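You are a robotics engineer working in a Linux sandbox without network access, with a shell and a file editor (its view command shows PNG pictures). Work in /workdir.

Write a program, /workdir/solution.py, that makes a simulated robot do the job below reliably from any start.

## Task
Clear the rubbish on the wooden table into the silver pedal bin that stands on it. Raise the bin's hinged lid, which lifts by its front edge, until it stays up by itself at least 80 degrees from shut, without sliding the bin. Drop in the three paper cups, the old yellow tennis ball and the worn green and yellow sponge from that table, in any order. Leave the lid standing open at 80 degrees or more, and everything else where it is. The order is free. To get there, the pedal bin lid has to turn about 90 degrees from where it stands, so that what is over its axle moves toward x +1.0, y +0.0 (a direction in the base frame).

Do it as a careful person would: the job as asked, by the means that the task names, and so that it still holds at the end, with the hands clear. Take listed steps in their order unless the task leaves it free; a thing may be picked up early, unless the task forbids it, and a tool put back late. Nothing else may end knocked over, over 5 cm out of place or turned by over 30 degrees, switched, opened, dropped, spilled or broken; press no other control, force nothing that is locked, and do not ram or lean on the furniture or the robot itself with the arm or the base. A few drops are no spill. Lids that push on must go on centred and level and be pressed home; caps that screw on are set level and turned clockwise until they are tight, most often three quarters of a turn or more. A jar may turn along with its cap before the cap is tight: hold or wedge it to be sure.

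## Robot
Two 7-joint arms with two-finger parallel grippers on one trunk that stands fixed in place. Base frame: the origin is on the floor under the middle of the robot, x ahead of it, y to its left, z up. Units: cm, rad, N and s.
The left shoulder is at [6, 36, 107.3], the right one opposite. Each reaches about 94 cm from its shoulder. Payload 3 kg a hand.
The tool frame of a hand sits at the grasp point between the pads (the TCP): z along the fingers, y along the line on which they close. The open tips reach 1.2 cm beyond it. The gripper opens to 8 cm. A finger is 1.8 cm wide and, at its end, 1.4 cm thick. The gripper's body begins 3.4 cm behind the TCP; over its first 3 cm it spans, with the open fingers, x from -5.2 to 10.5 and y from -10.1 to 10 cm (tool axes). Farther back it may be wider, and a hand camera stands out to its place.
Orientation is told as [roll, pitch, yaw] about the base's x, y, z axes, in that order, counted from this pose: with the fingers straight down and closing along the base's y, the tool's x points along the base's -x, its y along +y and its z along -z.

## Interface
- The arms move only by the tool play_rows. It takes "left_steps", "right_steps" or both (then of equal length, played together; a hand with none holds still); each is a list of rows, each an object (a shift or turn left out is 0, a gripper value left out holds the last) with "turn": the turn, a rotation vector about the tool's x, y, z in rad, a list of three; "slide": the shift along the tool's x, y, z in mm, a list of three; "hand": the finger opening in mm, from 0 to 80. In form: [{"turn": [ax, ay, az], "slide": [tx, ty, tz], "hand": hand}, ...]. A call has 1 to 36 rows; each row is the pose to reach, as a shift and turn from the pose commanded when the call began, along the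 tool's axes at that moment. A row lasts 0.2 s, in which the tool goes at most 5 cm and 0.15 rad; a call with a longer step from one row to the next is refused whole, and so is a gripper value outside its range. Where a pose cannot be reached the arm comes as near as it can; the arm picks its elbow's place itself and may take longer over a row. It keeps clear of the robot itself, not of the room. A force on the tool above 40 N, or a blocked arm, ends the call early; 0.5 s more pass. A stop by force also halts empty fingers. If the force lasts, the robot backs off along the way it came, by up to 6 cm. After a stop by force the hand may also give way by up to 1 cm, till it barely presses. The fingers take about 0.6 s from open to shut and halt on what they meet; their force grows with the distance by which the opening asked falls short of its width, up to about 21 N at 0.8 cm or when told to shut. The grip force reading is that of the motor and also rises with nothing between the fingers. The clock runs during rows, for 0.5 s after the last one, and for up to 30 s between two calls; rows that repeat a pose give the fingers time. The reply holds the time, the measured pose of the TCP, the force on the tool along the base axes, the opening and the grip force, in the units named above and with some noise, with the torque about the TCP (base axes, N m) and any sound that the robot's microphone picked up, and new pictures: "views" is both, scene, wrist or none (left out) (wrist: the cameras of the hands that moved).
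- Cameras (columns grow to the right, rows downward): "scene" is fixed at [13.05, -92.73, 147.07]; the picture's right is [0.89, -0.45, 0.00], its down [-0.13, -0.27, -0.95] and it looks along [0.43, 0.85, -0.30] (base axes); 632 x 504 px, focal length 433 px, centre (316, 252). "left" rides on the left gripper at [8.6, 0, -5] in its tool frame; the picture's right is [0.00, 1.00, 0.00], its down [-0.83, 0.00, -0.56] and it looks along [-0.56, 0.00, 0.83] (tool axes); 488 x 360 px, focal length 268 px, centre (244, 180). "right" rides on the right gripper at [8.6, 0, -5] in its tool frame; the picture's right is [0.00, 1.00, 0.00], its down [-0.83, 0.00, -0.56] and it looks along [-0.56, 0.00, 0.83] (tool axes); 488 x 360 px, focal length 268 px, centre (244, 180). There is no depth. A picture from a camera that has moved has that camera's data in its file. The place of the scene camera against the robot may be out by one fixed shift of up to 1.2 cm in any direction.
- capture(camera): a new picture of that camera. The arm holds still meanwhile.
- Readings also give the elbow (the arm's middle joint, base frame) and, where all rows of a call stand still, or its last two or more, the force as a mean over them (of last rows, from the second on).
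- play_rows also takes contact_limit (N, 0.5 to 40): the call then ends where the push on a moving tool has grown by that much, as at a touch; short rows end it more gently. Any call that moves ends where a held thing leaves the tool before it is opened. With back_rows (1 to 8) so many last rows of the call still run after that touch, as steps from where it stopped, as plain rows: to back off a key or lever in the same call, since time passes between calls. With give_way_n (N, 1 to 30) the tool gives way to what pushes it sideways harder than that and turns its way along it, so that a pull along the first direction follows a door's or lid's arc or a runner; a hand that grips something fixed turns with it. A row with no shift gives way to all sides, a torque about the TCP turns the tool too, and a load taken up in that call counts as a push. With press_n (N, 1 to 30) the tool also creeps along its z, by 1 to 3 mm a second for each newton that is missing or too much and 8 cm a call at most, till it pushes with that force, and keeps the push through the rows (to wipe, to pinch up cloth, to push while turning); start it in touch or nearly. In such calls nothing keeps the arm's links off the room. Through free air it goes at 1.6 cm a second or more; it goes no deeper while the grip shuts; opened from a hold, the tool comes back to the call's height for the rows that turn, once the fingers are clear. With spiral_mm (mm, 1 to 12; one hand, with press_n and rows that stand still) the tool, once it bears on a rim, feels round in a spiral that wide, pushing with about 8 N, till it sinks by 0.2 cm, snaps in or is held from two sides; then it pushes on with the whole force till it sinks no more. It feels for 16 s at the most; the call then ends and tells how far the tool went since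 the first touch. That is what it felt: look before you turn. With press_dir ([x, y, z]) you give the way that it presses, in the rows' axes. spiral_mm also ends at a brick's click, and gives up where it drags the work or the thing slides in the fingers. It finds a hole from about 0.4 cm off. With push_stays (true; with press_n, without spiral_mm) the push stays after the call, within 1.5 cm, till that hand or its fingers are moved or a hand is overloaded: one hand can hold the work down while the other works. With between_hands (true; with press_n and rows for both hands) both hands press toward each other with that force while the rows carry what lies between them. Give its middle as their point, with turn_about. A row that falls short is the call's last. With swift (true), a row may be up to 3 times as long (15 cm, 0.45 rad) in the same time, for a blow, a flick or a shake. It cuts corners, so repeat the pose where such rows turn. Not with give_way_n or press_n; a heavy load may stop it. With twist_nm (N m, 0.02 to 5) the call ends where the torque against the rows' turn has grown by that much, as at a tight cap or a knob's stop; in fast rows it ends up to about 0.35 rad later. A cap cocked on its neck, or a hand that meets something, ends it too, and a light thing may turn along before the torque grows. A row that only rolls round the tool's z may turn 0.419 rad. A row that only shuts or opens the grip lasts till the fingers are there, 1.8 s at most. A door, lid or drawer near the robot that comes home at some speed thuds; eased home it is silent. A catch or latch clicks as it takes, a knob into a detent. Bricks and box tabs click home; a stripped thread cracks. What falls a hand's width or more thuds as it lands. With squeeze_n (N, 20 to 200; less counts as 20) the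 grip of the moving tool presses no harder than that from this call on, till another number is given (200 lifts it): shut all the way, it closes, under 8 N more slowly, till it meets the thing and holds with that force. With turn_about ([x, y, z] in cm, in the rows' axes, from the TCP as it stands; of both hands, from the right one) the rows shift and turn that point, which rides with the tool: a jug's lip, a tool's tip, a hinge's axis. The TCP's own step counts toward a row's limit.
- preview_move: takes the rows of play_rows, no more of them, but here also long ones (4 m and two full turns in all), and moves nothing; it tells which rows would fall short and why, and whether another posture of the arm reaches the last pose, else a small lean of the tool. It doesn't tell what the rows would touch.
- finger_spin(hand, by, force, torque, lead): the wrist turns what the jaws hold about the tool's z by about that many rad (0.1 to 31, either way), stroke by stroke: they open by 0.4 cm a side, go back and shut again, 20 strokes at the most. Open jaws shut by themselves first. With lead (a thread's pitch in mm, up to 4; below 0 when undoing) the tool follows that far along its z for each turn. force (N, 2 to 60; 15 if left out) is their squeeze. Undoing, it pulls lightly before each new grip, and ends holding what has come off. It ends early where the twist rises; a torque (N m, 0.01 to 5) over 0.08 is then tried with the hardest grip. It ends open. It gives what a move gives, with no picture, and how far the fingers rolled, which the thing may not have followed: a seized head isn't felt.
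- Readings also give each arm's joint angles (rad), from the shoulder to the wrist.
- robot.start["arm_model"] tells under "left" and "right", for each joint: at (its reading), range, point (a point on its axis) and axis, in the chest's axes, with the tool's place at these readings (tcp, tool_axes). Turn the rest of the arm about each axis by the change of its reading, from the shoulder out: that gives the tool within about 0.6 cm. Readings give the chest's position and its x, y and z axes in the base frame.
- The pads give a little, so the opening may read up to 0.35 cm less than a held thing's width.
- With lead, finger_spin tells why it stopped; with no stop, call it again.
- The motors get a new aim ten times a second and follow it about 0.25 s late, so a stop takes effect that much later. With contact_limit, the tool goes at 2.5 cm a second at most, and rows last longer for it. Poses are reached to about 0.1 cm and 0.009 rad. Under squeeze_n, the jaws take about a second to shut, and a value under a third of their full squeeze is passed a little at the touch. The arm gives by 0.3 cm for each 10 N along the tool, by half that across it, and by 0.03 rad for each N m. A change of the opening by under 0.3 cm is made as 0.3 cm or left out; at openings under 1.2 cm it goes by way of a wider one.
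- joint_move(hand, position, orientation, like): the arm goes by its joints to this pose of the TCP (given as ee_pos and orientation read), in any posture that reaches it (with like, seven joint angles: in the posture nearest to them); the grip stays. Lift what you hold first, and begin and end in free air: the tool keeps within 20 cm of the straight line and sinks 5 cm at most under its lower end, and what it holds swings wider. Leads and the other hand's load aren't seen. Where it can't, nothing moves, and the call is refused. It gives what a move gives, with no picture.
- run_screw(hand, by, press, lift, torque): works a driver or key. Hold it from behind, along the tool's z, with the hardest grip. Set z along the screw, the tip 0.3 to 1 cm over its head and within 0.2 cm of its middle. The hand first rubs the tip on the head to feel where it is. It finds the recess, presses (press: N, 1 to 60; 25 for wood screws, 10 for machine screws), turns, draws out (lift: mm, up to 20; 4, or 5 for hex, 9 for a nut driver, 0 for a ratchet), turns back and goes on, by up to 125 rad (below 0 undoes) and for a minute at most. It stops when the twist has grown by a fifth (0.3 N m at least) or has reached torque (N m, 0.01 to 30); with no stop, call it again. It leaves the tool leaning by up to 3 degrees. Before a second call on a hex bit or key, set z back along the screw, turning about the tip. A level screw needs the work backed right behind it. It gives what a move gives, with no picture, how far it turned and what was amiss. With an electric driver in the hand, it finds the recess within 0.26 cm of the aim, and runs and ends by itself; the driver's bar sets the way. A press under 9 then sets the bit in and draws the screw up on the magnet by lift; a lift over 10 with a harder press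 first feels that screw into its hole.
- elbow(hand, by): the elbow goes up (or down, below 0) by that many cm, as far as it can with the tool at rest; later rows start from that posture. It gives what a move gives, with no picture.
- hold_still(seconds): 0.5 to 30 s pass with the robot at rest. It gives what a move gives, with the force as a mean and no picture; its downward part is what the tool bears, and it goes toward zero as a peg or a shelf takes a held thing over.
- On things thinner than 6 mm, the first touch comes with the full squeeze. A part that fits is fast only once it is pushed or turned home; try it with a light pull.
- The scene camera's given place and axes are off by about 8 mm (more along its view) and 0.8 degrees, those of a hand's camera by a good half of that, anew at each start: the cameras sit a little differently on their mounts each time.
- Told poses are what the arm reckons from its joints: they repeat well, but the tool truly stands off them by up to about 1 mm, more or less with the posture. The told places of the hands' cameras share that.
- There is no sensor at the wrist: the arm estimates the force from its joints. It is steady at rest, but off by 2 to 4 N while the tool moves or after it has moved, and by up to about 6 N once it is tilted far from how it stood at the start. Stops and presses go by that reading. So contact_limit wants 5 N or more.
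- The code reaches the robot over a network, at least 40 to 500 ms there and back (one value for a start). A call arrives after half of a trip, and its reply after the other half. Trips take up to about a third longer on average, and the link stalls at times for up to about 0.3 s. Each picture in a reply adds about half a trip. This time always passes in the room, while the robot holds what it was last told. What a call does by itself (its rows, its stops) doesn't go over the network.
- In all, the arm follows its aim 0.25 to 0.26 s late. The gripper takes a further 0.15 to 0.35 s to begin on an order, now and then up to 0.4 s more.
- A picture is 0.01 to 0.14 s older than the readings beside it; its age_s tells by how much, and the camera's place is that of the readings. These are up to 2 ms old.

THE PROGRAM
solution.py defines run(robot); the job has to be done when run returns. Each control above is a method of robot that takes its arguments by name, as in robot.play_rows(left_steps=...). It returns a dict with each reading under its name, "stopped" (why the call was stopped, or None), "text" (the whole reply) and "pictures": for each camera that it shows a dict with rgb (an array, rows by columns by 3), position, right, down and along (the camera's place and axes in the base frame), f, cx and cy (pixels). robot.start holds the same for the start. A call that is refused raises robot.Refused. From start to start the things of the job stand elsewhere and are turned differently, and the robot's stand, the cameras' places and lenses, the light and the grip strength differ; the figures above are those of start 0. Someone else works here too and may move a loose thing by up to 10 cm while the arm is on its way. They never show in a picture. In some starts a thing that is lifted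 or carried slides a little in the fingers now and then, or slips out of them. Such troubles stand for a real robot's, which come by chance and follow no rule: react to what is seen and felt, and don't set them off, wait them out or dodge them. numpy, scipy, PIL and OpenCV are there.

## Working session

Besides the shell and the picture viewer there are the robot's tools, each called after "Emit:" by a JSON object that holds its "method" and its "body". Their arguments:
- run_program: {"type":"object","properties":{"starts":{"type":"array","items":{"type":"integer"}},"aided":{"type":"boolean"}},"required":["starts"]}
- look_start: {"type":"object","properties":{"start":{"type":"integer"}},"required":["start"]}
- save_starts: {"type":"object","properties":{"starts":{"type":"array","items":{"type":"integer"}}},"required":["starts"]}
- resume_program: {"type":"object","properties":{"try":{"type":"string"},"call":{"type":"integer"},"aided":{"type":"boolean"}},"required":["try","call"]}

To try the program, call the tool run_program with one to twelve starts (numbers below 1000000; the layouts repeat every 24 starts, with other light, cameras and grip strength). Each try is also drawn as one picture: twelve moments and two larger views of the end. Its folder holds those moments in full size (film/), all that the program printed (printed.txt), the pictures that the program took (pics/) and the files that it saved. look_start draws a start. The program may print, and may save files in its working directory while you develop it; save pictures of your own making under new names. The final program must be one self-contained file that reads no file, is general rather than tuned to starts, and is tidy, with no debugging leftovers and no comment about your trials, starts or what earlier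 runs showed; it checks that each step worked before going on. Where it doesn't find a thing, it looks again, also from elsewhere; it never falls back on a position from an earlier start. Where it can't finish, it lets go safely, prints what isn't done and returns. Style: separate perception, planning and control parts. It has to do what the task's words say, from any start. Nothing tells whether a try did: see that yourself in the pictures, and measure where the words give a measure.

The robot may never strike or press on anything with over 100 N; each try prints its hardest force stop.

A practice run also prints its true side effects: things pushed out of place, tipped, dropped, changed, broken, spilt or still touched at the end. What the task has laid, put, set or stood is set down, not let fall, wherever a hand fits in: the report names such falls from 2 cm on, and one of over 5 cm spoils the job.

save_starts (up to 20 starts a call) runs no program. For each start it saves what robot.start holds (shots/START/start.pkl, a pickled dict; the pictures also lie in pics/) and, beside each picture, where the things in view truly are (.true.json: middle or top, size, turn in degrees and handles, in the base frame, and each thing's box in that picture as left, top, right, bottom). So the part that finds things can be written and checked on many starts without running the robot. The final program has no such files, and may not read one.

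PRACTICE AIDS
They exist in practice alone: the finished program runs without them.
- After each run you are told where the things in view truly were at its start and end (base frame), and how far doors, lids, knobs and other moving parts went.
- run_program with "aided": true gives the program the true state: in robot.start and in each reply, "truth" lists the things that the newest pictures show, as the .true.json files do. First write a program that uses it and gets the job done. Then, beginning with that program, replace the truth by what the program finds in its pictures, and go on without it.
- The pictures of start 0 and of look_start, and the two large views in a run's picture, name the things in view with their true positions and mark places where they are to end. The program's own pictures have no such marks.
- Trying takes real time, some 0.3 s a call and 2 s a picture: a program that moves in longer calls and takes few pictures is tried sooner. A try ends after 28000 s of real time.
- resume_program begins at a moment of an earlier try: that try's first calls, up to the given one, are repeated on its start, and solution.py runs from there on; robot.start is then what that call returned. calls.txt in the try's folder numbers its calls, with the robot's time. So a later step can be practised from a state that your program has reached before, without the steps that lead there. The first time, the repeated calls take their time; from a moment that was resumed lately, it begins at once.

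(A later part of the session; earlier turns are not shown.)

```bash
cd /workdir/dev; cat p2_plan.py
```

```text
# ======================================================================================
# Planning
# ======================================================================================

TIP_CORNER = np.array([-0.9, 0.0, 1.2])     # of the shut fingers, on the side away from the camera
HOOK = 1.1                                  # how far that corner goes under the lid's tab
LOOK_BACK = 13.0                            # how far before a grasp the hand stops to look
LIFT = 13.0                                 # how far a thing is lifted straight up
CARRY_Z = RIM_Z + 14.0
MIN_GAP = 0.5
OPEN, PINCH, LOOSE = 8.0, 4.5, 1.5          # finger openings: round a thing, round a cup's wall, close to it
CUP_SQUEEZE = 0.5                           # how far a cup's body may be pressed in

# The hand and the last link as balls in the tool's axes: x, y, z, radius.
HAND_BALLS = np.array(
    [[0, y, -5.9, 2.6] for y in np.linspace(-7.7, 7.7, 7)]
    + [[0, y, -4.9, 1.5] for y in (-8.9, 8.9)]
    + [[0, y, -8.6, 3.3] for y in np.linspace(-7.2, 7.2, 5)]
    + [[0, y, -12.5, 2.8] for y in (-6.5, 6.5)]
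    + [[-3.0, 0, -6.8, 3.0], [5.5, 0, -7.8, 1.4], [9.2, 0, -6.0, 2.3]]
    + [[0, 0, z, 5.0] for z in (-13.0, -17.0, -21.0, -25.0)])


def finger_balls(opening):
    shut = np.array([[0, 0.7, 0.3, 1.0], [0, 1.4, -2.0, 1.3], [0, -0.7, 0.3, 1.0], [0, -1.4, -2.0, 1.3]])
    return shut + np.multiply.outer(opening / 2, np.sign(shut) * [0, 1, 0, 0])


def load_balls(thing, tool):
    """The thing as balls in the axes of a tool that holds it."""
    balls = {"cup": [[0, 0, -3.0, 4.0], [0, 0, 0, 4.0], [0, 0, 3.0, 5.2]],
             "ball": [[0, 0, 0, BALL_RADIUS]],
             "sponge": [[-2.2, 0, 0, 4.2], [2.2, 0, 0, 4.2]]}[thing.kind]
    balls = np.array(balls, float)
    centres = (thing.pose.to_base(balls[:, :3]) - tool.place[..., None, :]) @ tool.axes
    return np.concatenate([centres, np.broadcast_to(balls[:, 3:], (*centres.shape[:-1], 1))], -1)


def outside_by(*excess):
    """The signed distance from a solid, given how far a point exceeds each of its extents."""
    excess = np.array(excess)
    return np.sqrt((np.maximum(excess, 0) ** 2).sum(0)) + np.minimum(excess.max(0), 0)


def distance_to_thing(thing, points):
    x, y, z = np.moveaxis(thing.pose.to_own(points), -1, 0)
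    if thing.kind == "ball":
        return np.sqrt(x * x + y * y + z * z) - BALL_RADIUS
    if thing.kind == "sponge":
        return outside_by(*(np.abs(v) - half for v, half in zip((x, y, z), SPONGE_HALF)))
    return outside_by(np.hypot(x, y) - cup_radius(z), np.abs(z) - CUP_HEIGHT / 2)


def distance_to_bin(bin_, points):
    x, y, z = np.moveaxis(bin_.pose.to_own(points), -1, 0)
    wall = outside_by(np.abs(np.hypot(x, y) - BIN_RADIUS + 0.6) - 0.6, z - BIN_HEIGHT)
    pedal = outside_by(np.abs(x + BIN_RADIUS + 2.0) - 3.0, np.abs(y) - 4.5, z - 4.3)
    return np.minimum(wall, pedal)


def is_over_mouth(bin_, point):
    """Whether what falls from that point drops into the bin well clear of its rim."""
    x, y, z = bin_.pose.to_own(point)
    return np.hypot(x, y) < BIN_RADIUS / 2 and z > BIN_HEIGHT / 2


def distance_to_lid(lid, points):
    x, y, z = np.moveaxis(lid.to_own(points), -1, 0)
    dome = outside_by(np.hypot(x + HINGE_BACK, y) - BIN_RADIUS, np.abs(z - 1.3) - 1.9)
    tab = outside_by(np.abs(x + TAB_REACH - 2) - 2, np.abs(y) - TAB_WIDTH / 2, np.abs(z) - 0.5)
    return np.minimum(dome, tab)


class Arm:
    """The kinematics of one arm, for many postures at once."""

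    def __init__(self, hand, start):
        model, chest = start["arm_model"][hand], np.array(start["chest axes"])
        self.hand = hand
        self.zero = np.array(model["at"])
        self.low, self.high = np.array(model["range"]).T
        self.points = start["chest position"] + np.array(model["point"]) @ chest
        self.joint_axes = unit(np.array(model["axis"]) @ chest)
        self.tool = Pose(start["chest position"] + np.array(model["tcp"]) @ chest,
                         (np.array(model["tool_axes"]) @ chest).T)
        self.shoulder = self.points[0]

    def forward(self, q):
        """The tool's pose, and a point and the direction of each joint's axis."""
        axes, shift = np.eye(3), np.zeros((*q.shape[:-1], 3))
        points, directions = [], []
        for i, (point, axis) in enumerate(zip(self.points, self.joint_axes)):
            points.append(axes @ point + shift)
            axes = axes @ turn((q[..., i, None] - self.zero[i]) * axis)
            directions.append(axes @ axis)
            shift = points[-1] - axes @ point
        tool = Pose(axes @ self.tool.place + shift, axes @ self.tool.axes)
        return tool, np.stack(points, -2), np.stack(directions, -2)

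    def step(self, q, aim, rounds=2):
        """Postures at the aim by the least joint motion from q, which is how the robot moves."""
        for _ in range(rounds):
            tool, points, directions = self.forward(q)
            swing = np.cross(directions, tool.place[..., None, :] - points) / 100
            jacobian = np.concatenate([swing, directions], -1)
            error = np.concatenate([(aim.place - tool.place)[..., None] / 100,
                                    tool.axes @ turn_between(tool.axes, aim.axes)[..., None]], -2)
            gram = np.swapaxes(jacobian, -1, -2) @ jacobian + 1e-5 * np.eye(6)
            q = q + np.clip((jacobian @ np.linalg.solve(gram, error))[..., 0], -0.6, 0.6)
        return q

    def follow(self, q, stations, steps):
        """The postures along straight legs through the stations; time is the second last axis."""
        here, track = self.forward(q)[0], []
        for station, count in zip(stations, steps):
            for share in np.arange(1, count + 1) / count:
                q = self.step(q, here.toward(station, share))
                track.append(q)
            here = station
        return np.stack(track, -2)

    def strain(self, track):
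        """How near each track comes to a joint stop, a singularity or a full fold: 1 is too near."""
        stops = np.minimum(track - self.low, self.high - track).min(-1)
        elbow, shoulder = track[..., 3], np.hypot(track[..., 1], np.cos(track[..., 2]))
        jump = np.abs(np.diff(track, axis=-2)).max((-1, -2))
        worst = np.maximum.reduce([(0.5 - stops) / 0.42, (1.2 - elbow) / 0.45, (elbow - 2.5) / 0.45,
                                   (0.7 - shoulder) / 0.33])
        return np.maximum(np.maximum(worst.max(-1), (jump - 0.3) / 0.4), 0)

    def link_balls(self, q):
        """The tool's pose, and the centres and radii of balls round the links before the hand."""
        tool, points, directions = self.forward(q)
        shoulder, upper, elbow, wrist = (points[..., i, :] for i in (0, 2, 3, 4))
        forearm = directions[..., 4, :] * np.sign(
            np.sum(directions[..., 4, :] * (wrist - elbow), -1, keepdims=True))
        elbow_axis, inward = directions[..., 3, :], -SIDE[self.hand] * directions[..., 5, :]
        balls = [((shoulder + upper) / 2, 6.5), (upper, 6.5),
                 (elbow - 6 * elbow_axis, 6.8), (elbow + 6 * elbow_axis, 6.8)]
        balls += [(wrist - back * forearm + aside * inward, radius) for back, aside, radius in
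                  ((31, 0, 6.3), (24, 0, 6), (17, 5, 5), (9, 8, 4.5), (0, 8, 5.8), (0, 1, 5.8))]
        return tool, np.stack([b[0] for b in balls], -2), np.array([b[1] for b in balls])

    def balls(self, q):
        """Centres and radii for the whole arm but its fingers."""
        tool, centres, radii = self.link_balls(q)
        return (np.concatenate([centres, tool.to_base(HAND_BALLS[:, :3])], -2),
                np.concatenate([radii, HAND_BALLS[:, 3]]))

    def ready_pose(self):
        """Where the hand waits, out of the other's way, with its half of the table in view."""
        return Pose(self.shoulder + [25, 0, 35], pointing(0.0, 0.0))

    def search_poses(self):
        """Poses that show the table's front edge, its side and what is behind the bin."""
        place, side = self.ready_pose().place, SIDE[self.hand]
        return [Pose(place + [8, -8 * side, -4], pointing(-0.3 * side, -0.35)),
                Pose(place + [5, 5 * side, 0], pointing(0.6 * side, 0.0)),
                Pose(place + [20, 15 * side, -5], pointing(-0.8 * side, 0.05))]

    def ready_postures(self):
        """The postures at the ready pose with the elbow upright, swung in and swung out."""
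        seeds = np.array([[swing, -0.7, -swing, 1.6, -swing / 2, 2.2, 0.0]
                          for swing in (0.0, 0.5, -0.5, 1.0)])
        return self.step(seeds, self.ready_pose(), rounds=15)

    def with_each_ready_posture(self, indices):
        ready = self.ready_postures()
        return np.repeat(indices, len(ready)), np.tile(ready, (len(indices), 1))


@dataclass
class Scene:
    """All that one arm has to keep clear of."""
    bin: Bin
    things: list
    clutter: object
    other_arm: tuple

    def gap(self, centres, radii, lid=True, table=True):
        """The least gap of each set of balls to the bin, its lid, the rubbish and the table."""
        distances = [distance_to_bin(self.bin, centres)]
        distances += [distance_to_thing(thing, centres) for thing in self.things]
        if lid:
            distances.append(distance_to_lid(self.bin.lid(), centres))
        if table:
            distances.append(centres[..., 2] - TABLE_Z)
        return (np.minimum.reduce(distances) - radii).min(-1)

    def clutter_gap(self, centres, radii):
        return (self.clutter.distance(centres) - radii).min(-1)

    def robot_gap(self, arm, centres, radii):
        """The least gap to the other arm, the camera post and the feet of both arms."""
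        x, y, z = np.moveaxis(centres, -1, 0)
        post = outside_by(np.hypot(x + 14, y) - 9, z - 150) - radii
        out, up = np.hypot(x - arm.shoulder[0], np.abs(y) - abs(arm.shoulder[1])), z - arm.shoulder[2]
        feet = np.minimum(outside_by(out - 9, up), np.hypot(out, up) - 13) - radii
        gap = np.minimum(post.min(-1), feet[..., 6:].min(-1))
        for centre, radius in zip(*self.other_arm):
            if radius > 3.2:
                between = np.linalg.norm(centres - centre, axis=-1) - radii - radius
                gap = np.minimum(gap, between.min(-1) - 3)
        return gap


def gap_cost(gap, wanted=4.0):
    """Nothing for a wide gap, more and more for a narrow one, infinite for too narrow a one."""
    return np.where(gap < MIN_GAP, np.inf, 8 * np.maximum(1 - gap / wanted, 0) ** 3)


def clutter_cost(gap):
    """The clutter map overstates what stands about, so entering it is dear but not ruled out."""
    return 0.8 * np.maximum(2.5 - gap, 0) + 2.0 * np.maximum(-gap, 0)


def track_cost(arm, track, scene, lid=True):
    """What the arm risks on each track."""
    centres, radii = arm.balls(track)
    strain = arm.strain(track)
    return (np.where(strain > 1, np.inf, 2 * strain ** 2)
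            + gap_cost(scene.gap(centres, radii, lid).min(-1))
            + gap_cost(scene.robot_gap(arm, centres, radii).min(-1))
            + clutter_cost(scene.clutter_gap(centres, radii).min(-1))
            + 0.1 * np.abs(np.diff(track, axis=-2)).sum(-2).max(-1))


def links_stay_clear(arm, scene, posture, stations):
    """Whether the arm's links touch nothing on the way from this posture through the stations."""
    _, centres, radii = arm.link_balls(arm.follow(posture, stations, [4] * len(stations)))
    return scene.gap(centres, radii).min() > 0


@dataclass
class Route:
    """Tool poses to pass in straight legs, from a posture of one arm."""
    hand: str
    posture: np.ndarray
    stations: list
    cost: float
    end_posture: np.ndarray
    opening: float = 0.0


def lid_stations(bin_, azimuths, pitches):
    """Poses of the shut fingertips: over, before and under the tab, along its arc, then away."""
    skew = abs(np.sin(azimuths[0] - bin_.heading))

    def by_tab(angle, under, below):
        share = angle / LID_AIM
        axes = pointing(*(first + share * (last - first) for first, last in (azimuths, pitches)))
        under -= skew * (1 - share)
        below += abs(axes[:, 2] @ bin_.pose.axes[:, 1]) * share
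        corner = bin_.lid(angle).to_base([[under - TAB_REACH, 0, -below]])[0]
        return Pose(corner - axes @ TIP_CORNER, axes)

    # Steep or skew fingers have to come in lower for their backs to pass under the tab's edge.
    depth = max(2.5, 1.1 + (HOOK + 2 * skew) / np.tan(pitches[0]))
    before, hook = (by_tab(bin_.lid_angle, under, depth) for under in (-2.0, HOOK))
    arc = [by_tab(angle, HOOK, 0.2) for angle in np.linspace(bin_.lid_angle, LID_AIM, 16)]
    front = by_tab(0.0, -4.0, 2.5)
    over = Pose(front.place + 15 * UP, pointing(azimuths[0], 0.4))
    return [over, before, hook, *arc, arc[-1].backed(14), front.shifted(22 * UP)]


def plan_lid(arm, scene):
    """The best way for this arm to raise the lid, or None."""
    bin_ = scene.bin
    outward = azimuth_of(bin_.lid().place - arm.shoulder) - bin_.heading
    styles = list(product(np.radians(range(-30, 31, 10)), [0, 0.5 * outward, outward],
                          np.radians(range(34, 67, 8)), np.radians([65, 80, 95])))
    routes = [lid_stations(bin_, bin_.heading + np.array(style[:2]), style[2:]) for style in styles]
    oddness = np.subtract(styles, [0, 0, 1.05, 1.4]) ** 2 @ [4, 1, 4, 1]
    index, postures = arm.with_each_ready_posture(range(len(routes)))
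    stations = [Pose.stack(poses)[index] for poses in zip(*routes)]
    track = arm.follow(postures, stations, [8, 4, 1] + [1] * 16 + [3, 5])
    cost = oddness[index] + track_cost(arm, track, scene, lid=False)
    cost += gap_cost(scene.gap(*arm.balls(track[:, :13])).min(-1), 2.0)
    best = np.argmin(cost)
    if np.isinf(cost[best]):
        return None
    return Route(arm.hand, postures[best], routes[index[best]], cost[best], track[best, -1])


@dataclass
class Hold:
    """Pads closing along a line through a point, the fingers going in along a way to a depth past it."""
    point: np.ndarray
    closing: np.ndarray
    way: np.ndarray
    depth: float
    cost: float = 0.0
    opening: float = OPEN
    leans: tuple = (0, -8, 8)


def holds_for(thing):
    centre, (x, y, z) = thing.pose.place, thing.pose.axes.T
    if thing.kind == "ball":
        return [Hold(centre, closing, -UP, -0.35, leans=(0, -10, 10, -20, 20)) for closing in COMPASS[:12]]
    if thing.kind == "sponge":
        return [Hold(centre + along * x + 0.3 * UP, turn(skew * UP) @ np.cross(UP, x), -UP, 0,
                     0.1 * along ** 2 + 5 * abs(skew))
                for along, skew in product((0, -1.5, 1.5, -3, 3), (0, -0.2, 0.2))]
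    end = CUP_HEIGHT / 2 - 1.3
    if z[2] < -0.7:
        return [Hold(centre - end * z, closing, -UP, 0.5) for closing in COMPASS[:12]]
    by_rim = [Hold(centre + end * z + (CUP_MOUTH - 0.3) * out, out, -z, depth, cost, PINCH, (-5, -15, 5))
              for out in COMPASS @ thing.pose.axes.T for depth, cost in ((0.8, 0), (0.0, 0.6))]
    by_body = [Hold(centre + along * z, turn(skew * UP) @ np.cross(UP, z), -UP, depth,
                    3 + 0.3 * abs(along + 3) + 5 * abs(skew) - depth, leans=(0, -10, 10, -20, 20))
               for along, skew, depth in product((-4.5, -3.2, -2), (0, -0.2, 0.2), (-0.3, -0.8))]
    return by_rim if z[2] > 0.7 else by_rim + by_body


def grasps_for(thing):
    """Tool poses that can hold the thing, and for each a cost and the opening to come with."""
    rows = [(hold.point, flip * hold.closing, hold.way, hold.depth, hold.opening, flip * lean, pitch,
             hold.cost + 1.5 * pitch ** 2 + 8 * (lean - np.radians(hold.leans[0])) ** 2)
            for hold in holds_for(thing)
            for flip, pitch, lean in product((1, -1), np.radians(range(-50, 51, 10)), np.radians(hold.leans))]
    point, closing, way, depth, opening, lean, pitch, cost = map(np.array, zip(*rows))
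    axes = frame(way, closing) @ turn(np.outer(lean, [1, 0, 0])) @ turn(np.outer(pitch, [0, 1, 0]))
    return Pose(point, axes).backed(-depth[:, None]), cost, opening


def grip_width(thing, grasp, opening):
    """What the fingers are to shut to: all the way, except round a cup's body, which they would crush."""
    if thing.kind == "cup" and opening == OPEN:
        return 2 * cup_radius(thing.pose.to_own(grasp.place)[2]) - CUP_SQUEEZE
    return 0.0


def stands_against(bin_, thing):
    """Whether the thing is a cup that stands so near the bin as to push it when it is pinched."""
    gap = distance_to_bin(bin_, thing.pose.to_base(WHOLE[thing.kind].points)).min()
    return thing.kind == "cup" and thing.pose.axes[2, 2] > 0.7 and gap < 1.5


def room_making_shift(arm, scene, posture, thing):
    """The small level shift, if any, that takes a gripped thing off its neighbours or from under a ledge."""
    shifts = np.vstack([np.zeros(3), 2.0 * COMPASS])
    surface = thing.pose.to_base(WHOLE[thing.kind].points)
    rising = np.vstack([surface + rise * UP for rise in (0, 3, 6)])
    cost = 0.2 * np.linalg.norm(shifts, axis=-1)
    for centres, radii in ((rising, 0.0), arm.balls(posture)):
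        cost += gap_cost(scene.gap(centres + shifts[:, None], radii, table=False), 2.5)
        cost += clutter_cost(scene.clutter_gap(centres + shifts[:, None], radii))
    return shifts[np.argmin(cost)]


def grasp_cost(scene, thing, grasps, opening):
    """What the hand alone risks on the last stretch to each grasp."""
    fingers = finger_balls(opening)
    gap, finger_gap, clutter_gap = np.inf, np.inf, np.inf
    for pose in (grasps, grasps.backed(3), grasps.backed(7)):
        hand, tips = pose.to_base(HAND_BALLS[:, :3]), pose.to_base(fingers[..., :3])
        gap = np.minimum(gap, scene.gap(hand, HAND_BALLS[:, 3]))
        finger_gap = np.minimum(finger_gap, scene.gap(tips, fingers[..., 3], table=False))
        clutter_gap = np.minimum(clutter_gap, scene.clutter_gap(hand, HAND_BALLS[:, 3]))
    own_gap = (distance_to_thing(thing, grasps.to_base(HAND_BALLS[:, :3])) - HAND_BALLS[:, 3]).min(-1)
    tips_z = grasps.to_base(fingers[..., :3])[..., 2] - fingers[..., 3]
    sound = (own_gap > 0.2) & (tips_z.min(-1) > TABLE_Z + 0.4)
    return (np.where(sound, 0, np.inf) + gap_cost(gap) + gap_cost(finger_gap, 2.0)
            + clutter_cost(clutter_gap))


def staging_pose(arm, bin_, grasp):
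    """High over a grasp, within easy reach and to the side of the bin."""
    flat = np.array([1.0, 1.0, 0.0])
    out = (grasp.place - arm.shoulder) * flat
    place = arm.shoulder * flat + unit(out) * np.clip(np.linalg.norm(out, axis=-1, keepdims=True), 36, 58)
    aside = (place - bin_.foot) * flat
    place = bin_.foot * flat + unit(aside) * np.maximum(np.linalg.norm(aside, axis=-1, keepdims=True), 27)
    return Pose(place + CARRY_Z * UP, grasp.axes)


def pick_stations(arm, bin_, grasp):
    """Staging pose, looking pose, grasp, lifted a little, staging pose."""
    staging = staging_pose(arm, bin_, grasp)
    return [staging, grasp.backed(LOOK_BACK), grasp, grasp.shifted(LIFT * UP), staging]


def pick_routes(arm, scene, thing, grasps, hand_costs, openings):
    """The few best of the routes to these grasps."""
    index, postures = arm.with_each_ready_posture(range(len(openings)))
    stations = pick_stations(arm, scene.bin, grasps[index])
    track = arm.follow(postures, stations, [8, 7, 2, 2, 7])
    cost = hand_costs[index] + track_cost(arm, track, scene)
    tools = arm.forward(track[:, 16:])[0]
    load = load_balls(thing, grasps[index])[:, None]
    gap = replace(scene, things=[]).gap(tools.to_base(load[..., :3]), load[..., 3], table=False)
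    cost += np.where(gap.min(-1) < np.minimum(gap[:, 0] - 0.3, -1), np.inf, 0)
    return [Route(arm.hand, postures[i], [s[i] for s in stations], cost[i], track[i, -1], openings[index[i]])
            for i in np.argsort(cost)[:5] if cost[i] < np.inf]


def plan_picks(arm, scene, thing, batch=100):
    """Routes on which this arm picks the thing up, the best first. The scene lacks that thing."""
    grasps, style, openings = grasps_for(thing)
    hand_costs = style + grasp_cost(scene, thing, grasps, openings)
    wrist = grasps.backed(20.7).place - arm.shoulder
    stretch = np.hypot(np.hypot(wrist[:, 0], wrist[:, 1]) - 8.8, wrist[:, 2])
    rank = (hand_costs + np.maximum(stretch - 67, 0) + np.maximum(28 - stretch, 0)
            + 0.3 * np.linalg.norm(turn_between(arm.ready_pose().axes, grasps.axes), axis=-1))
    promising = [i for i in np.argsort(rank) if rank[i] < np.inf and stretch[i] < 76][:4 * batch]
    routes = []
    for first in range(0, len(promising), batch):
        chosen = promising[first:first + batch]
        if routes and routes[0].cost < rank[chosen[0]] + 5:
            break
        routes += pick_routes(arm, scene, thing, grasps[chosen], hand_costs[chosen], openings[chosen])
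        routes.sort(key=lambda route: route.cost)
    return routes[:5]


def plan_drop(arm, scene, posture, load, opening):
    """The best route from this posture to let the load go low over the bin's mouth, or None."""
    foot = scene.bin.foot
    outward = azimuth_of(foot - arm.shoulder)
    axes = np.array([pointing(outward + swing, pitch, roll) for swing, pitch, roll in product(
        (-0.5, 0.0, 0.5), np.radians([5, 20, 32, 44]), np.radians(np.arange(0, 360, 30)))])
    middle = (load[0, :3] + load[-1, :3]) / 2
    mouth = foot - 1.5 * level(scene.bin.heading) + BIN_HEIGHT * UP
    release = Pose(mouth - axes @ middle, axes)
    hand = np.vstack([HAND_BALLS, finger_balls(opening)])
    rise = RIM_Z + 2.0 - (release.to_base(hand[:, :3])[..., 2] - hand[:, 3]).min(-1)
    release = release.shifted(rise[:, None] * UP)
    lowest = (release.to_base(load[:, :3])[..., 2] - load[:, 3]).min(-1)
    over = release.shifted(np.maximum(RIM_Z + 4.5 - lowest, 2.0)[:, None] * UP)
    start = arm.forward(posture)[0]
    outside = Pose(over.place - 9 * level(outward), over.axes)
    stations = [outside, over, release]
    track = arm.follow(np.tile(posture, (len(axes), 1)), stations, [8, 2, 2])
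    load_gap = scene.gap(arm.forward(track)[0].to_base(load[:, :3]), load[:, 3]).min(-1)
    cost = (track_cost(arm, track, scene) + gap_cost(load_gap, 2.5) + 0.1 * rise
            + 0.6 * np.linalg.norm(turn_between(start.axes, axes), axis=-1)
            + 3 * (1 + axes[:, 2, 2]))
    best = np.argmin(cost)
    if np.isinf(cost[best]):
        return None
    return Route(arm.hand, posture, [s[best] for s in stations], cost[best], track[best, -1])


def plan_disposal(arm, scene, thing, skip=0):
    """The best pick route for the thing, after so many are skipped, that a drop can follow, or None."""
    routes = plan_picks(arm, scene, thing)
    for route in routes[skip:] + routes[:skip]:
        drop = plan_drop(arm, scene, route.end_posture, load_balls(thing, route.stations[2]), route.opening)
        if drop:
            return replace(route, cost=route.cost + drop.cost)
    return None


def following(pose, thing, seen):
    """The pose carried along from where the thing was to where it is seen, or None if that is far."""
    was, now = thing.pose.axes, seen.pose.axes
    alike = [now, turn(np.pi * UP) @ now] if thing.kind == "sponge" else [frame(now[:, 2], was[:, 1])]
    change = max((axes @ was.T for axes in alike), key=np.trace)
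    if apart(thing, seen) > 2.5 or np.linalg.norm(turn_between(np.eye(3), change)) > 0.3:
        return None
    return Pose(seen.pose.place + change @ (pose.place - thing.pose.place), change @ pose.axes)
```

```bash
cd /workdir/dev; cat p3_ctl.py p4_job.py; cat devtail.py t8.py g6.py
```

```text
# ======================================================================================
# Control
# ======================================================================================

ROW_TURN = 0.13
ROWS_PER_CALL = 36
EMPTY_WIDTH, EMPTY_FORCE = 0.1, 0.8         # cm and N that empty fingers at rest stay under


class Hands:
    """Moves the arms and keeps the newest readings."""

    def __init__(self, robot):
        self.robot = robot
        self.reading = robot.start

    def pose(self, hand):
        angles = Rotation.from_euler("xyz", self.reading[hand + "_orientation"])
        return Pose(np.array(self.reading[hand + "_ee_pos"], float), angles.as_matrix() @ FINGERS_DOWN)

    def posture(self, hand):
        return np.array(self.reading[hand + "_joint angles"], float)

    def width(self, hand):
        return self.reading[hand + "_width"]

    def picture(self, hand):
        return self.robot.capture(camera=hand)["pictures"][hand]

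    def is_at(self, hand, pose):
        here = self.pose(hand)
        return (np.linalg.norm(here.place - pose.place) < 1.0
                and np.linalg.norm(turn_between(here.axes, pose.axes)) < 0.06)

    def play(self, hand, poses, opening=None, **options):
        here = self.pose(hand)
        rows = [{"slide": (10 * here.to_own(pose.place)).tolist(),
                 "turn": turn_between(here.axes, pose.axes).tolist()} for pose in poses]
        if opening is not None:
            rows = [dict(row, hand=10 * opening) for row in rows]
        try:
            self.reading = self.robot.play_rows(**{hand + "_steps": rows}, **options)
        except self.robot.Refused:
            return False
        return not self.reading["stopped"]

    def move(self, hand, stations, pace=4.5, eased=True, **options):
        """Go through the stations in straight legs, at most pace cm a row. True on arrival."""
        poses, here = [], self.pose(hand)
        for station in stations:
            rows = max(np.linalg.norm(station.place - here.place) / pace,
                       np.linalg.norm(turn_between(here.axes, station.axes)) / ROW_TURN, 0.5)
            count = int(np.ceil(rows * (1.5 if eased else 1.0)))
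            shares = np.arange(1, count + 1) / count
            poses += [here.toward(station, s * s * (3 - 2 * s) if eased else s) for s in shares]
            here = station
        for first in range(0, len(poses), ROWS_PER_CALL):
            part = poses[first:first + ROWS_PER_CALL]
            if not self.play(hand, part, **options) or not self.is_at(hand, part[-1]):
                return False
        return True

    def grip(self, hand, opening=None):
        """Stand still while the fingers go to that opening, or settle on the last one."""
        for _ in range(2):
            if self.play(hand, [self.pose(hand)] * 2, opening):
                return

    def holds_something(self, hand):
        return self.width(hand) > EMPTY_WIDTH and self.reading[hand + "_finger_force"] > EMPTY_FORCE

    def stopped_by_slip(self):
        return "left the tool" in (self.reading["stopped"] or "")

    def take_posture(self, hand, pose, posture):
        """Go by the joints to that pose in that posture. True on arrival."""
        if self.is_at(hand, pose) and np.abs(self.posture(hand) - posture).max() < 0.08:
            return True
        angles = Rotation.from_matrix(pose.axes @ FINGERS_DOWN).as_euler("xyz")
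        try:
            self.reading = self.robot.joint_move(hand=hand, position=pose.place.tolist(),
                                                 orientation=angles.tolist(), like=posture.tolist())
        except self.robot.Refused:
            return False
        return self.is_at(hand, pose)


# ======================================================================================
# The job
# ======================================================================================

TOUCH = 8.0                 # N; a careful move ends at this push
SAME_PLACE = 3.0            # sightings closer than this are of one thing at one place
STRAIGHT_AHEAD = np.array([80.0, 0.0, TABLE_Z])
LID_TRIES, PICK_TRIES, TRIES_AT_ONE_PLACE = 3, 24, 6


class Setback(Exception):
    """A step has not worked out: the hand is to withdraw, and the table to be looked at afresh."""


class Job:
    def __init__(self, robot):
        self.hands = Hands(robot)
        self.arms = {hand: Arm(hand, robot.start) for hand in HANDS}
        self.calibrations = {hand: Calibration() for hand in HANDS}
        self.bin, self.things, self.clutter = None, [], None
        self.seen_closely = []
        self.due = dict(RUBBISH)
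        self.failures = []
        self.way_out = []

    def run(self):
        """Do the job and return what is left undone, in words."""
        for hand in HANDS:
            self.calibrate(hand)
        if not any(self.locate_bin(widely) and self.open_lid() for widely in (False, True)):
            return ["the bin's lid was not found or not raised, so the rubbish is still on the table"]
        self.clear_table()
        undone = [f"a {thing.kind} is still on the table" for thing in self.things]
        for kind, count in self.due.items():
            missing = count - sum(thing.kind == kind for thing in self.things)
            undone += missing * [f"a {kind} is no longer on the table but was not seen to go into the bin"]
        self.open_lid()
        return undone + (["the lid does not stand fully open"] if self.bin.lid_angle < LID_ENOUGH else [])

    # Moving

    def go(self, hand, stations, way_out, **options):
        """Move, keeping the stations by which the hand would get clear from this stretch."""
        self.way_out = way_out
        if not self.hands.move(hand, stations, **options):
            raise Setback(f"the {hand} hand did not get where it was sent")

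    def carry(self, hand, stations, way_out, **options):
        """Move with a thing in the fingers, and go on where it stirs in them but stays held."""
        self.way_out = way_out
        for _ in range(3):
            arrived = self.hands.move(hand, stations, **options)
            slip = self.hands.stopped_by_slip()
            if slip:
                self.hands.grip(hand)
            if not self.hands.holds_something(hand) or not (arrived or slip):
                break
            if arrived:
                return
        raise Setback(f"the {hand} hand did not get its load where it was sent")

    def set_out(self, route):
        if not self.hands.take_posture(route.hand, self.arms[route.hand].ready_pose(), route.posture):
            raise Setback(f"the {route.hand} arm did not take its posture")

    def withdraw(self, hand):
        """Go by the way out to the ready pose."""
        arm = self.arms[hand]
        self.hands.move(hand, self.way_out)
        self.way_out = []
        self.hands.move(hand, [arm.ready_pose()], opening=OPEN)
        self.hands.take_posture(hand, arm.ready_pose(), arm.ready_postures()[0])

    def attempt(self, step, route, *arguments):
        """Carry out a step along a route and withdraw. True if the step worked."""
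        try:
            self.set_out(route)
            step(route, *arguments)
            return True
        except Setback as setback:
            print(f"Setback: {setback}.")
            return False
        finally:
            self.withdraw(route.hand)

    def scene(self, hand, without=None):
        other = HANDS[1 - HANDS.index(hand)]
        return Scene(self.bin, [thing for thing in self.things if thing is not without], self.clutter,
                     self.arms[other].balls(self.hands.posture(other)))

    # Looking

    def view(self, hand):
        return View(self.hands.picture(hand), self.hands.pose(hand), self.hands.width(hand),
                    self.calibrations[hand])

    def look(self, hand):
        return self.view(hand).without_fingers()

    def calibrate(self, hand):
        first = self.view(hand)
        self.withdraw(hand)
        second = self.view(hand)
        self.calibrations[hand] = Calibration(find_mount([first, second]), find_wood(second))

    def look_from(self, hand, poses):
        views = []
        for pose in poses:
            self.hands.move(hand, [pose])
            views.append(self.look(hand))
        self.withdraw(hand)
        return views

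    def table_views(self, widely=False):
        views = [self.look(hand) for hand in HANDS]
        for hand in HANDS if widely else ():
            views += self.look_from(hand, self.arms[hand].search_poses())
        return views

    def slanting_views(self, target):
        views = []
        for hand, arm in self.arms.items():
            place = arm.ready_pose().place
            views += self.look_from(hand, [Pose(place, pointing(azimuth_of(target - place), 0.45))])
        return views

    def locate_bin(self, widely):
        self.bin, score = find_bin(self.table_views(widely) + self.slanting_views(STRAIGHT_AHEAD))
        return score > FOUND["bin"]

    def survey(self, widely=False):
        """Find anew where the bin, the rubbish and the clutter are. Returns the views."""
        views = self.table_views(widely)
        moved_bin, score = refind_bin(views[:2], self.bin, 11)
        if score > max(FOUND["bin"], 1.3 * refind_bin(views[:2], self.bin, 1.4)[1]):
            self.bin = moved_bin
        things = find_rubbish(views, self.bin)
        if widely:
            things = [find_leaning(views, self.bin, thing) for thing in things]
        self.things = [self.surest_sighting(thing) for thing in things]
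        self.clutter = Clutter(views[:2], self.bin, self.things)
        return views

    def surest_sighting(self, thing):
        """The last close sighting of a thing, if it agrees with the survey's or fits better."""
        for close in reversed(self.seen_closely):
            if (close.kind == thing.kind and apart(thing, close) < SAME_PLACE
                    and (following(thing.pose, thing, close) or close.score > thing.score)):
                return close
        return thing

    def forget(self, thing):
        self.seen_closely = [close for close in self.seen_closely if apart(thing, close) > SAME_PLACE]

    def look_closely(self, hand, thing):
        self.forget(thing)
        seen = find_again(self.look(hand), thing)
        if seen:
            self.seen_closely.append(seen)
        return seen

    def measure_lid(self):
        """Find the lid's angle from two slanting views of the bin. Returns the views."""
        views = self.slanting_views(self.bin.lid().place)
        angle = find_lid_angle(views, self.bin)
        self.bin = replace(self.bin, lid_angle=angle)
        print(f"The lid stands at {np.degrees(angle):.0f} degrees.")
        return views

    # The lid

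    def open_lid(self):
        """See to it that the lid stands well open. True if it at least stays up clear of the mouth."""
        tried = []
        views = self.measure_lid()
        while self.bin.lid_angle < LID_ENOUGH and len(tried) < LID_TRIES:
            views += self.survey()
            self.bin = refind_bin(views, self.bin, 2.5, swing=0.03)[0]
            routes = [route for hand, arm in self.arms.items() if (route := plan_lid(arm, self.scene(hand)))]
            if not routes:
                break
            route = min(routes, key=lambda route: route.cost + 3 * tried.count(route.hand))
            tried.append(route.hand)
            self.attempt(self.raise_lid, route)
            views = self.measure_lid()
        return self.bin.lid_angle >= LID_UP

    def raise_lid(self, route):
        """Hook the shut fingertips under the lid's tab and carry it along its arc."""
        hand, over = route.hand, route.stations[0]
        self.go(hand, [over], [], opening=0.0)
        bin_ = find_tab(self.look(hand), self.bin) if self.bin.lid_angle < LID_SHUT else self.bin
        if not bin_:
            raise Setback("the lid's tab is not where it was seen before")
        shift, self.bin = bin_.foot - self.bin.foot, bin_
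        before, hook, *arc, backed, clear = (station.shifted(shift) for station in route.stations[1:])
        self.go(hand, [before], [over])
        self.way_out = [before, over]
        self.hands.move(hand, [hook], contact_limit=TOUCH)
        if not self.hands.is_at(hand, hook):
            raise Setback("the fingers did not get under the lid's tab")
        if not self.hands.move(hand, arc, pace=1.5, eased=False):
            self.way_out = [self.hands.pose(hand).backed(10), clear]
            raise Setback("the lid did not go all the way")
        self.way_out = [backed, clear]

    # The rubbish

    def clear_table(self):
        """Dispose of one thing after another until a survey shows no more that can be reached."""
        widely = False
        for _ in range(PICK_TRIES):
            if not mouth_is_open(self.survey(widely), self.bin) and not self.open_lid():
                return
            choice = self.choose()
            if choice:
                route, thing = choice
                widely = not self.attempt(self.dispose_of, route, thing)
                if widely:
                    self.failures.append((route.hand, thing))
            elif widely or max(self.due.values()) <= 0:
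                return
            else:
                widely = True
        self.survey()

    def failures_at(self, thing, hands=HANDS):
        return sum(hand in hands and apart(thing, other) < SAME_PLACE for hand, other in self.failures)

    def choose(self):
        """The next thing, from the front of the table to the back, and a route for it; or None."""
        for thing in sorted(self.things, key=lambda thing: (self.failures_at(thing), thing.pose.place[0])):
            routes = [plan_disposal(arm, self.scene(hand, thing), thing, self.failures_at(thing, [hand]))
                      for hand, arm in self.arms.items()]
            tries = TRIES_AT_ONE_PLACE if self.due[thing.kind] > 0 else 2
            if any(routes) and self.failures_at(thing) < tries:
                return min(filter(None, routes), key=lambda route: route.cost
                           + 2 * self.failures_at(thing, [route.hand])), thing
        return None

    def approach(self, route, thing):
        """Bring the fingers to the thing, looking twice on the way. Returns the thing and the grasp."""
        hand, (staging, _, grasp, *_) = route.hand, route.stations
        scene = self.scene(hand, thing)
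        self.go(hand, [staging], [], opening=route.opening)
        self.check_room(scene, route, thing, grasp)
        way_out = [staging]
        self.go(hand, [staging.toward(grasp.backed(LOOK_BACK), 0.65)], way_out)
        for distance in (LOOK_BACK, LOOK_BACK / 2):
            self.go(hand, [grasp.backed(distance)], way_out, contact_limit=TOUCH)
            way_out = [grasp.backed(LOOK_BACK), staging]
            seen = self.look_closely(hand, thing)
            grasp = seen and following(grasp, thing, seen)
            if not grasp:
                raise Setback(f"the {thing.kind} is not where it was seen before")
            thing = seen
            self.check_room(scene, route, thing, grasp, distance)
        self.go(hand, [grasp.backed(5), grasp], way_out, contact_limit=TOUCH)
        return thing, grasp

    def check_room(self, scene, route, thing, grasp, distance=LOOK_BACK):
        """Make sure that the hand and the arm, as it really stands, have room for the rest of the pick."""
        arm, posture = self.arms[route.hand], self.hands.posture(route.hand)
        stations = [grasp.backed(distance), grasp, grasp.shifted(LIFT * UP), route.stations[0]]
        if (np.isinf(grasp_cost(scene, thing, grasp, route.opening))
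                or not links_stay_clear(arm, scene, posture, stations)):
            raise Setback(f"there is too little room at the {thing.kind}")

    def take(self, route, scene, thing, grasp):
        """Grip the thing and draw it to where it is free to rise. Returns the grasp there."""
        hand, draw_first = route.hand, stands_against(self.bin, thing)
        shift = room_making_shift(self.arms[hand], scene, self.hands.posture(hand), thing)
        self.forget(thing)
        if draw_first:
            self.hands.grip(hand, LOOSE)
            self.hands.move(hand, [grasp.shifted(shift)], contact_limit=TOUCH)
        self.hands.grip(hand, grip_width(thing, grasp, route.opening))
        if not self.hands.holds_something(hand):
            self.hands.grip(hand, route.opening)
            raise Setback(f"the fingers missed the {thing.kind}")
        if shift.any() and not draw_first:
            self.hands.move(hand, [self.hands.pose(hand).shifted(shift + 0.5 * UP)])
        return grasp.shifted(shift)

    def dispose_of(self, route, thing):
        hand, staging = route.hand, route.stations[0]
        scene = self.scene(hand, thing)
        thing, grasp = self.approach(route, thing)
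        load = load_balls(thing, grasp)
        grasp = self.take(route, scene, thing, grasp)
        lifted = grasp.shifted(LIFT * UP)
        try:
            self.carry(hand, [lifted], [lifted, staging], pace=3.0)
            self.carry(hand, [staging], [staging])
            drop = plan_drop(self.arms[hand], scene, self.hands.posture(hand), load, route.opening)
            if not drop:
                raise Setback("there is no way to the bin")
            outside, over, release = drop.stations
            self.carry(hand, [outside], [staging])
            self.carry(hand, [over, release], [over, outside, staging])
        except Setback:
            self.hands.grip(hand)
            if self.hands.holds_something(hand):
                self.put_back(hand, lifted, grasp, route)
                raise
            if is_over_mouth(self.bin, self.hands.pose(hand).to_base(load[:, :3]).mean(0)):
                self.due[thing.kind] -= 1
            raise Setback(f"the {thing.kind} slipped out of the fingers")
        self.let_go(hand, release, over, route.opening)
        self.way_out = [outside, staging]
        self.due[thing.kind] -= 1
        print(f"Dropped a {thing.kind} into the bin.")

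    def let_go(self, hand, release, over, opening):
        """Open the fingers over the bin, and again if the thing has stayed on one of them."""
        for opening in (opening, OPEN, OPEN):
            self.hands.move(hand, [release])
            self.hands.grip(hand, opening)
            self.hands.move(hand, [over])
            self.hands.grip(hand, 0.0)
            if not self.hands.holds_something(hand):
                return

    def put_back(self, hand, lifted, grasp, route):
        """Set what the hand holds down where it was taken from."""
        self.hands.move(hand, self.way_out + [lifted, grasp.shifted(4 * UP)])
        self.hands.move(hand, [grasp], contact_limit=TOUCH)
        self.hands.grip(hand, route.opening)
        self.way_out = [grasp.backed(LOOK_BACK), route.stations[0]]


def run(robot):
    undone = Job(robot).run()
    if undone:
        print(f"Not done: {'; '.join(undone)}.")
    else:
        print("The rubbish is in the bin and the lid stands open.")


# ---- dev only
import pickle
class Spy:
    def __init__(s,robot):
        s.r=robot; s.start=robot.start; s.Refused=robot.Refused; s.n=0; s.last=robot.start; s.log=[]; s.rd=[]; s.q=[]
    def __getattr__(s,name):
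        def call(**kw):
            s.n+=1
            try: rep=getattr(s.r,name)(**kw)
            except s.Refused as e: print('   REFUSED',s.n,name,e); raise
            if 'time_s' in rep: s.last=rep
            s.rd.append('%d %s t%.1f %s L %s w%.2f f%.1f R %s w%.2f f%.1f %s'%(s.n,name,s.last['time_s'],next((str(kw[k][-1].get('hand',''))[:5] for k in kw if k.endswith('_steps')),''),np.round(s.last['left_ee_pos'],1),s.last['left_width'],s.last['left_finger_force'],np.round(s.last['right_ee_pos'],1),s.last['right_width'],s.last['right_finger_force'],'thud' if 'thud' in rep['text'] else ''))
            if 'time_s' in rep: s.q.append((s.n,name,rep['left_joint angles'],rep['right_joint angles']))
            notes=[l for l in rep['text'].split('\n') if l and not l.startswith(('left_','right_','chest','time_s','taken')) and 'joints allow' not in l and 'every row' not in l and not l.startswith('heard: thud') and not l.startswith(('stops so far','stopped in'))]
            if notes or rep['stopped']: print('   [%d %s]'%(s.n,name),(rep['stopped'] or '')[:90],notes or '',LINES[-1:] if rep['stopped'] else '')
            for c,p in (rep.get('pictures') or {}).items():
                import inspect
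                fs=[f.function for f in inspect.stack()]
                tag=next((t for f,t in (('calibrate','cal'),('measure_lid','lidlook'),('slanting_views','slant'),('approach','look'),('raise_lid','overtab'),('look_from','wide'),('table_views','survey')) if f in fs),'')
                if c!='scene': s.log.append(dict(n=s.n,cam=c,pic=p,tag=tag,truth=rep.get('truth'),pos=s.last[c+'_ee_pos'],ori=s.last[c+'_orientation'],width=s.last[c+'_width']))
            return rep
        return call
_run=run
_print=print
LINES=[]
def print(*a,**k):
    t=' '.join(map(str,a))
    if t.endswith('out of the fingers.') and LINES[-1].startswith('staged'): return
    if not t.startswith(('Dropped','The lid stands at 0','The rubbish is','The lid stands at 9','The lid stands at 88','The lid stands at 89')): _print(t,**k)
_approach=Job.approach
def approach(self,route,thing):
    t,g=_approach(self,route,thing)
    arm=self.arms[route.hand]; tr=arm.follow(route.posture,route.stations[:3],[8,7,2]); q=self.hands.posture(route.hand); sc=self.scene(route.hand,thing)
    gp=lambda q:sc.gap(*arm.link_balls(q)[1:])
    dq='dq%.2f gap%.1f/%.1f sh%.2f sw%.1f'%(np.abs(tr[-1]-q).max(),gp(tr[-1]),gp(q),np.hypot(tr[:,1],np.cos(tr[:,2])).min(),route.posture[0]); LINES.append('POST '+dq)
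    if np.abs(tr[-1]-q).max()>.3 or gp(q)<1.5: print('  ',thing.kind,dq)
    LINES.append('%s %s up%.1f s%.2f/%.2f d%.1f %s c%.1f n%d tilt%.0f o%.1f'%(t.kind,t.pose.place[:2].round(1),t.pose.axes[2,2],thing.score,t.score,apart(t,thing),route.hand,route.cost,self.hands.robot.n,np.degrees(np.arccos(min(1,-g.axes[2,2]))),route.opening))
    if route.cost>6 or t.pose.axes[2,2]<.9 or min(t.score,thing.score)<.42: print('  ',LINES[-1])
    return t,g
Job.approach=approach
_raise=Job.raise_lid
def raise_lid(self,route):
    b=self.bin.foot; _raise(self,route); LINES.append('bin %s %s %.1f %s'%(b[:2].round(1),self.bin.foot[:2].round(1),np.degrees(self.bin.heading),route.hand))
Job.raise_lid=raise_lid
_find_bin=find_bin
def find_bin(views):
    b,s=_find_bin(views); LINES.append('FIND %s %.1f s%.2f n%d'%(b.foot[:2].round(1),np.degrees(b.heading),s,len(views))); return b,s
def run(robot):
    robot=Spy(robot)
    try: _run(robot)
    finally:
        pickle.dump(robot.q,open('q.pkl','wb')); pickle.dump(robot.log,open('log.pkl','wb')); open('rd.txt','w').write('\n'.join(robot.rd)+'\n'); open('lines.txt','w').write('\n'.join(LINES)+'\n')
from t5 import *
import os
def prep(name,L):
    f='/workdir/dev/cache2_%s.pkl'%name
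    if os.path.exists(f): return pickle.load(open(f,'rb'))
    M=mounts(L) if not any(l['tag']=='cal' for l in L) else {h:(find_mount([View(l['pic'],toolpose(l),l['width'],Calibration()) for l in L if l['cam']==h and l['tag']=='cal']),0) for h in HANDS}
    M={h:(M[h][0],find_wood(View(l['pic'],toolpose(l),l['width'],Calibration()))) for h in HANDS for l in [[l for l in L if l['cam']==h and l['tag']=='survey'][0]]}
    vs=[view(l,M) for l in L if l['tag']=='survey'][:2]; vl=[view(l,M) for l in L if l['tag']=='lidlook']
    b,s=find_bin(vs); b2,s=refind_bin(vs+vl[:2],b,2.5,0.03)
    r=(M,b2.foot,b2.heading); pickle.dump(r,open(f,'wb')); return r
if __name__=='__main__':
  T=[]
  for name,L in logs(sys.argv[1]):
    M,foot,hd=prep(name,L); b2=Bin(foot,hd); tb=truth_bin(name)
    l=[l for l in L if l['tag']=='overtab'][0]; v=view(l,M)
    b3,s=refind_bin([v],b2,2.5); print(name,(b2.foot-tb)[:2],(b3.foot-tb)[:2],s.round(2),M[l['cam']][0])
    im=cv2.resize(l['pic']['rgb'],None,fx=2,fy=2)
    for b,col in ((b3,(255,0,0)),(Bin(tb,0.),(0,255,0))):
      for parts,pose in ((BIN_PARTS,b.pose),(LID_PARTS,b.lid())):
        for p in parts:
          for q in outline(v.project(pose.to_base(p.points))[0])[0]: cv2.circle(im,tuple(np.int32(2*q+1)),1,col,-1)
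    T.append(im[:560,170:810])
  grid(T[:9],3)
def spots_in_sight(v,b):
    spots = block(np.arange(5, 105, 1.5), np.arange(-100, 100, 1.5), [0])
    spots = spots[np.hypot(spots[:, 0], np.abs(spots[:, 1]) - 30) < 104]
    return spots[in_sight(v, b, on_table(spots, 3.0))]
from t8 import *
name,L=next(logs(sys.argv[1])); M,foot,hd=prep(name,L); b=Bin(foot,hd,LID_AIM); print(M)
d=lambda t:t and (t.kind,t.pose.place.round(1).tolist(),t.pose.axes[2,2].round(2),round(float(t.score),2))
T=[]
for l in [l for l in L if l['tag']=='look']:
    v=view(l,M); span=np.arange(-9,9.1,1.); spots=block(span,span,[0])+[*l['pos'][:2],0]
    r=[[d(t) for t in find_things(v,'cup',spots,[r])] for r in RESTS['cup']]
    print(l['n'],l['cam'],l['pos'],r)
    if l['cam']=='right': T.append(cv2.putText(l['pic']['rgb'].copy(),str(l['n']),(5,20),0,.7,(255,0,0),2))
grid(T[:9],3)
```

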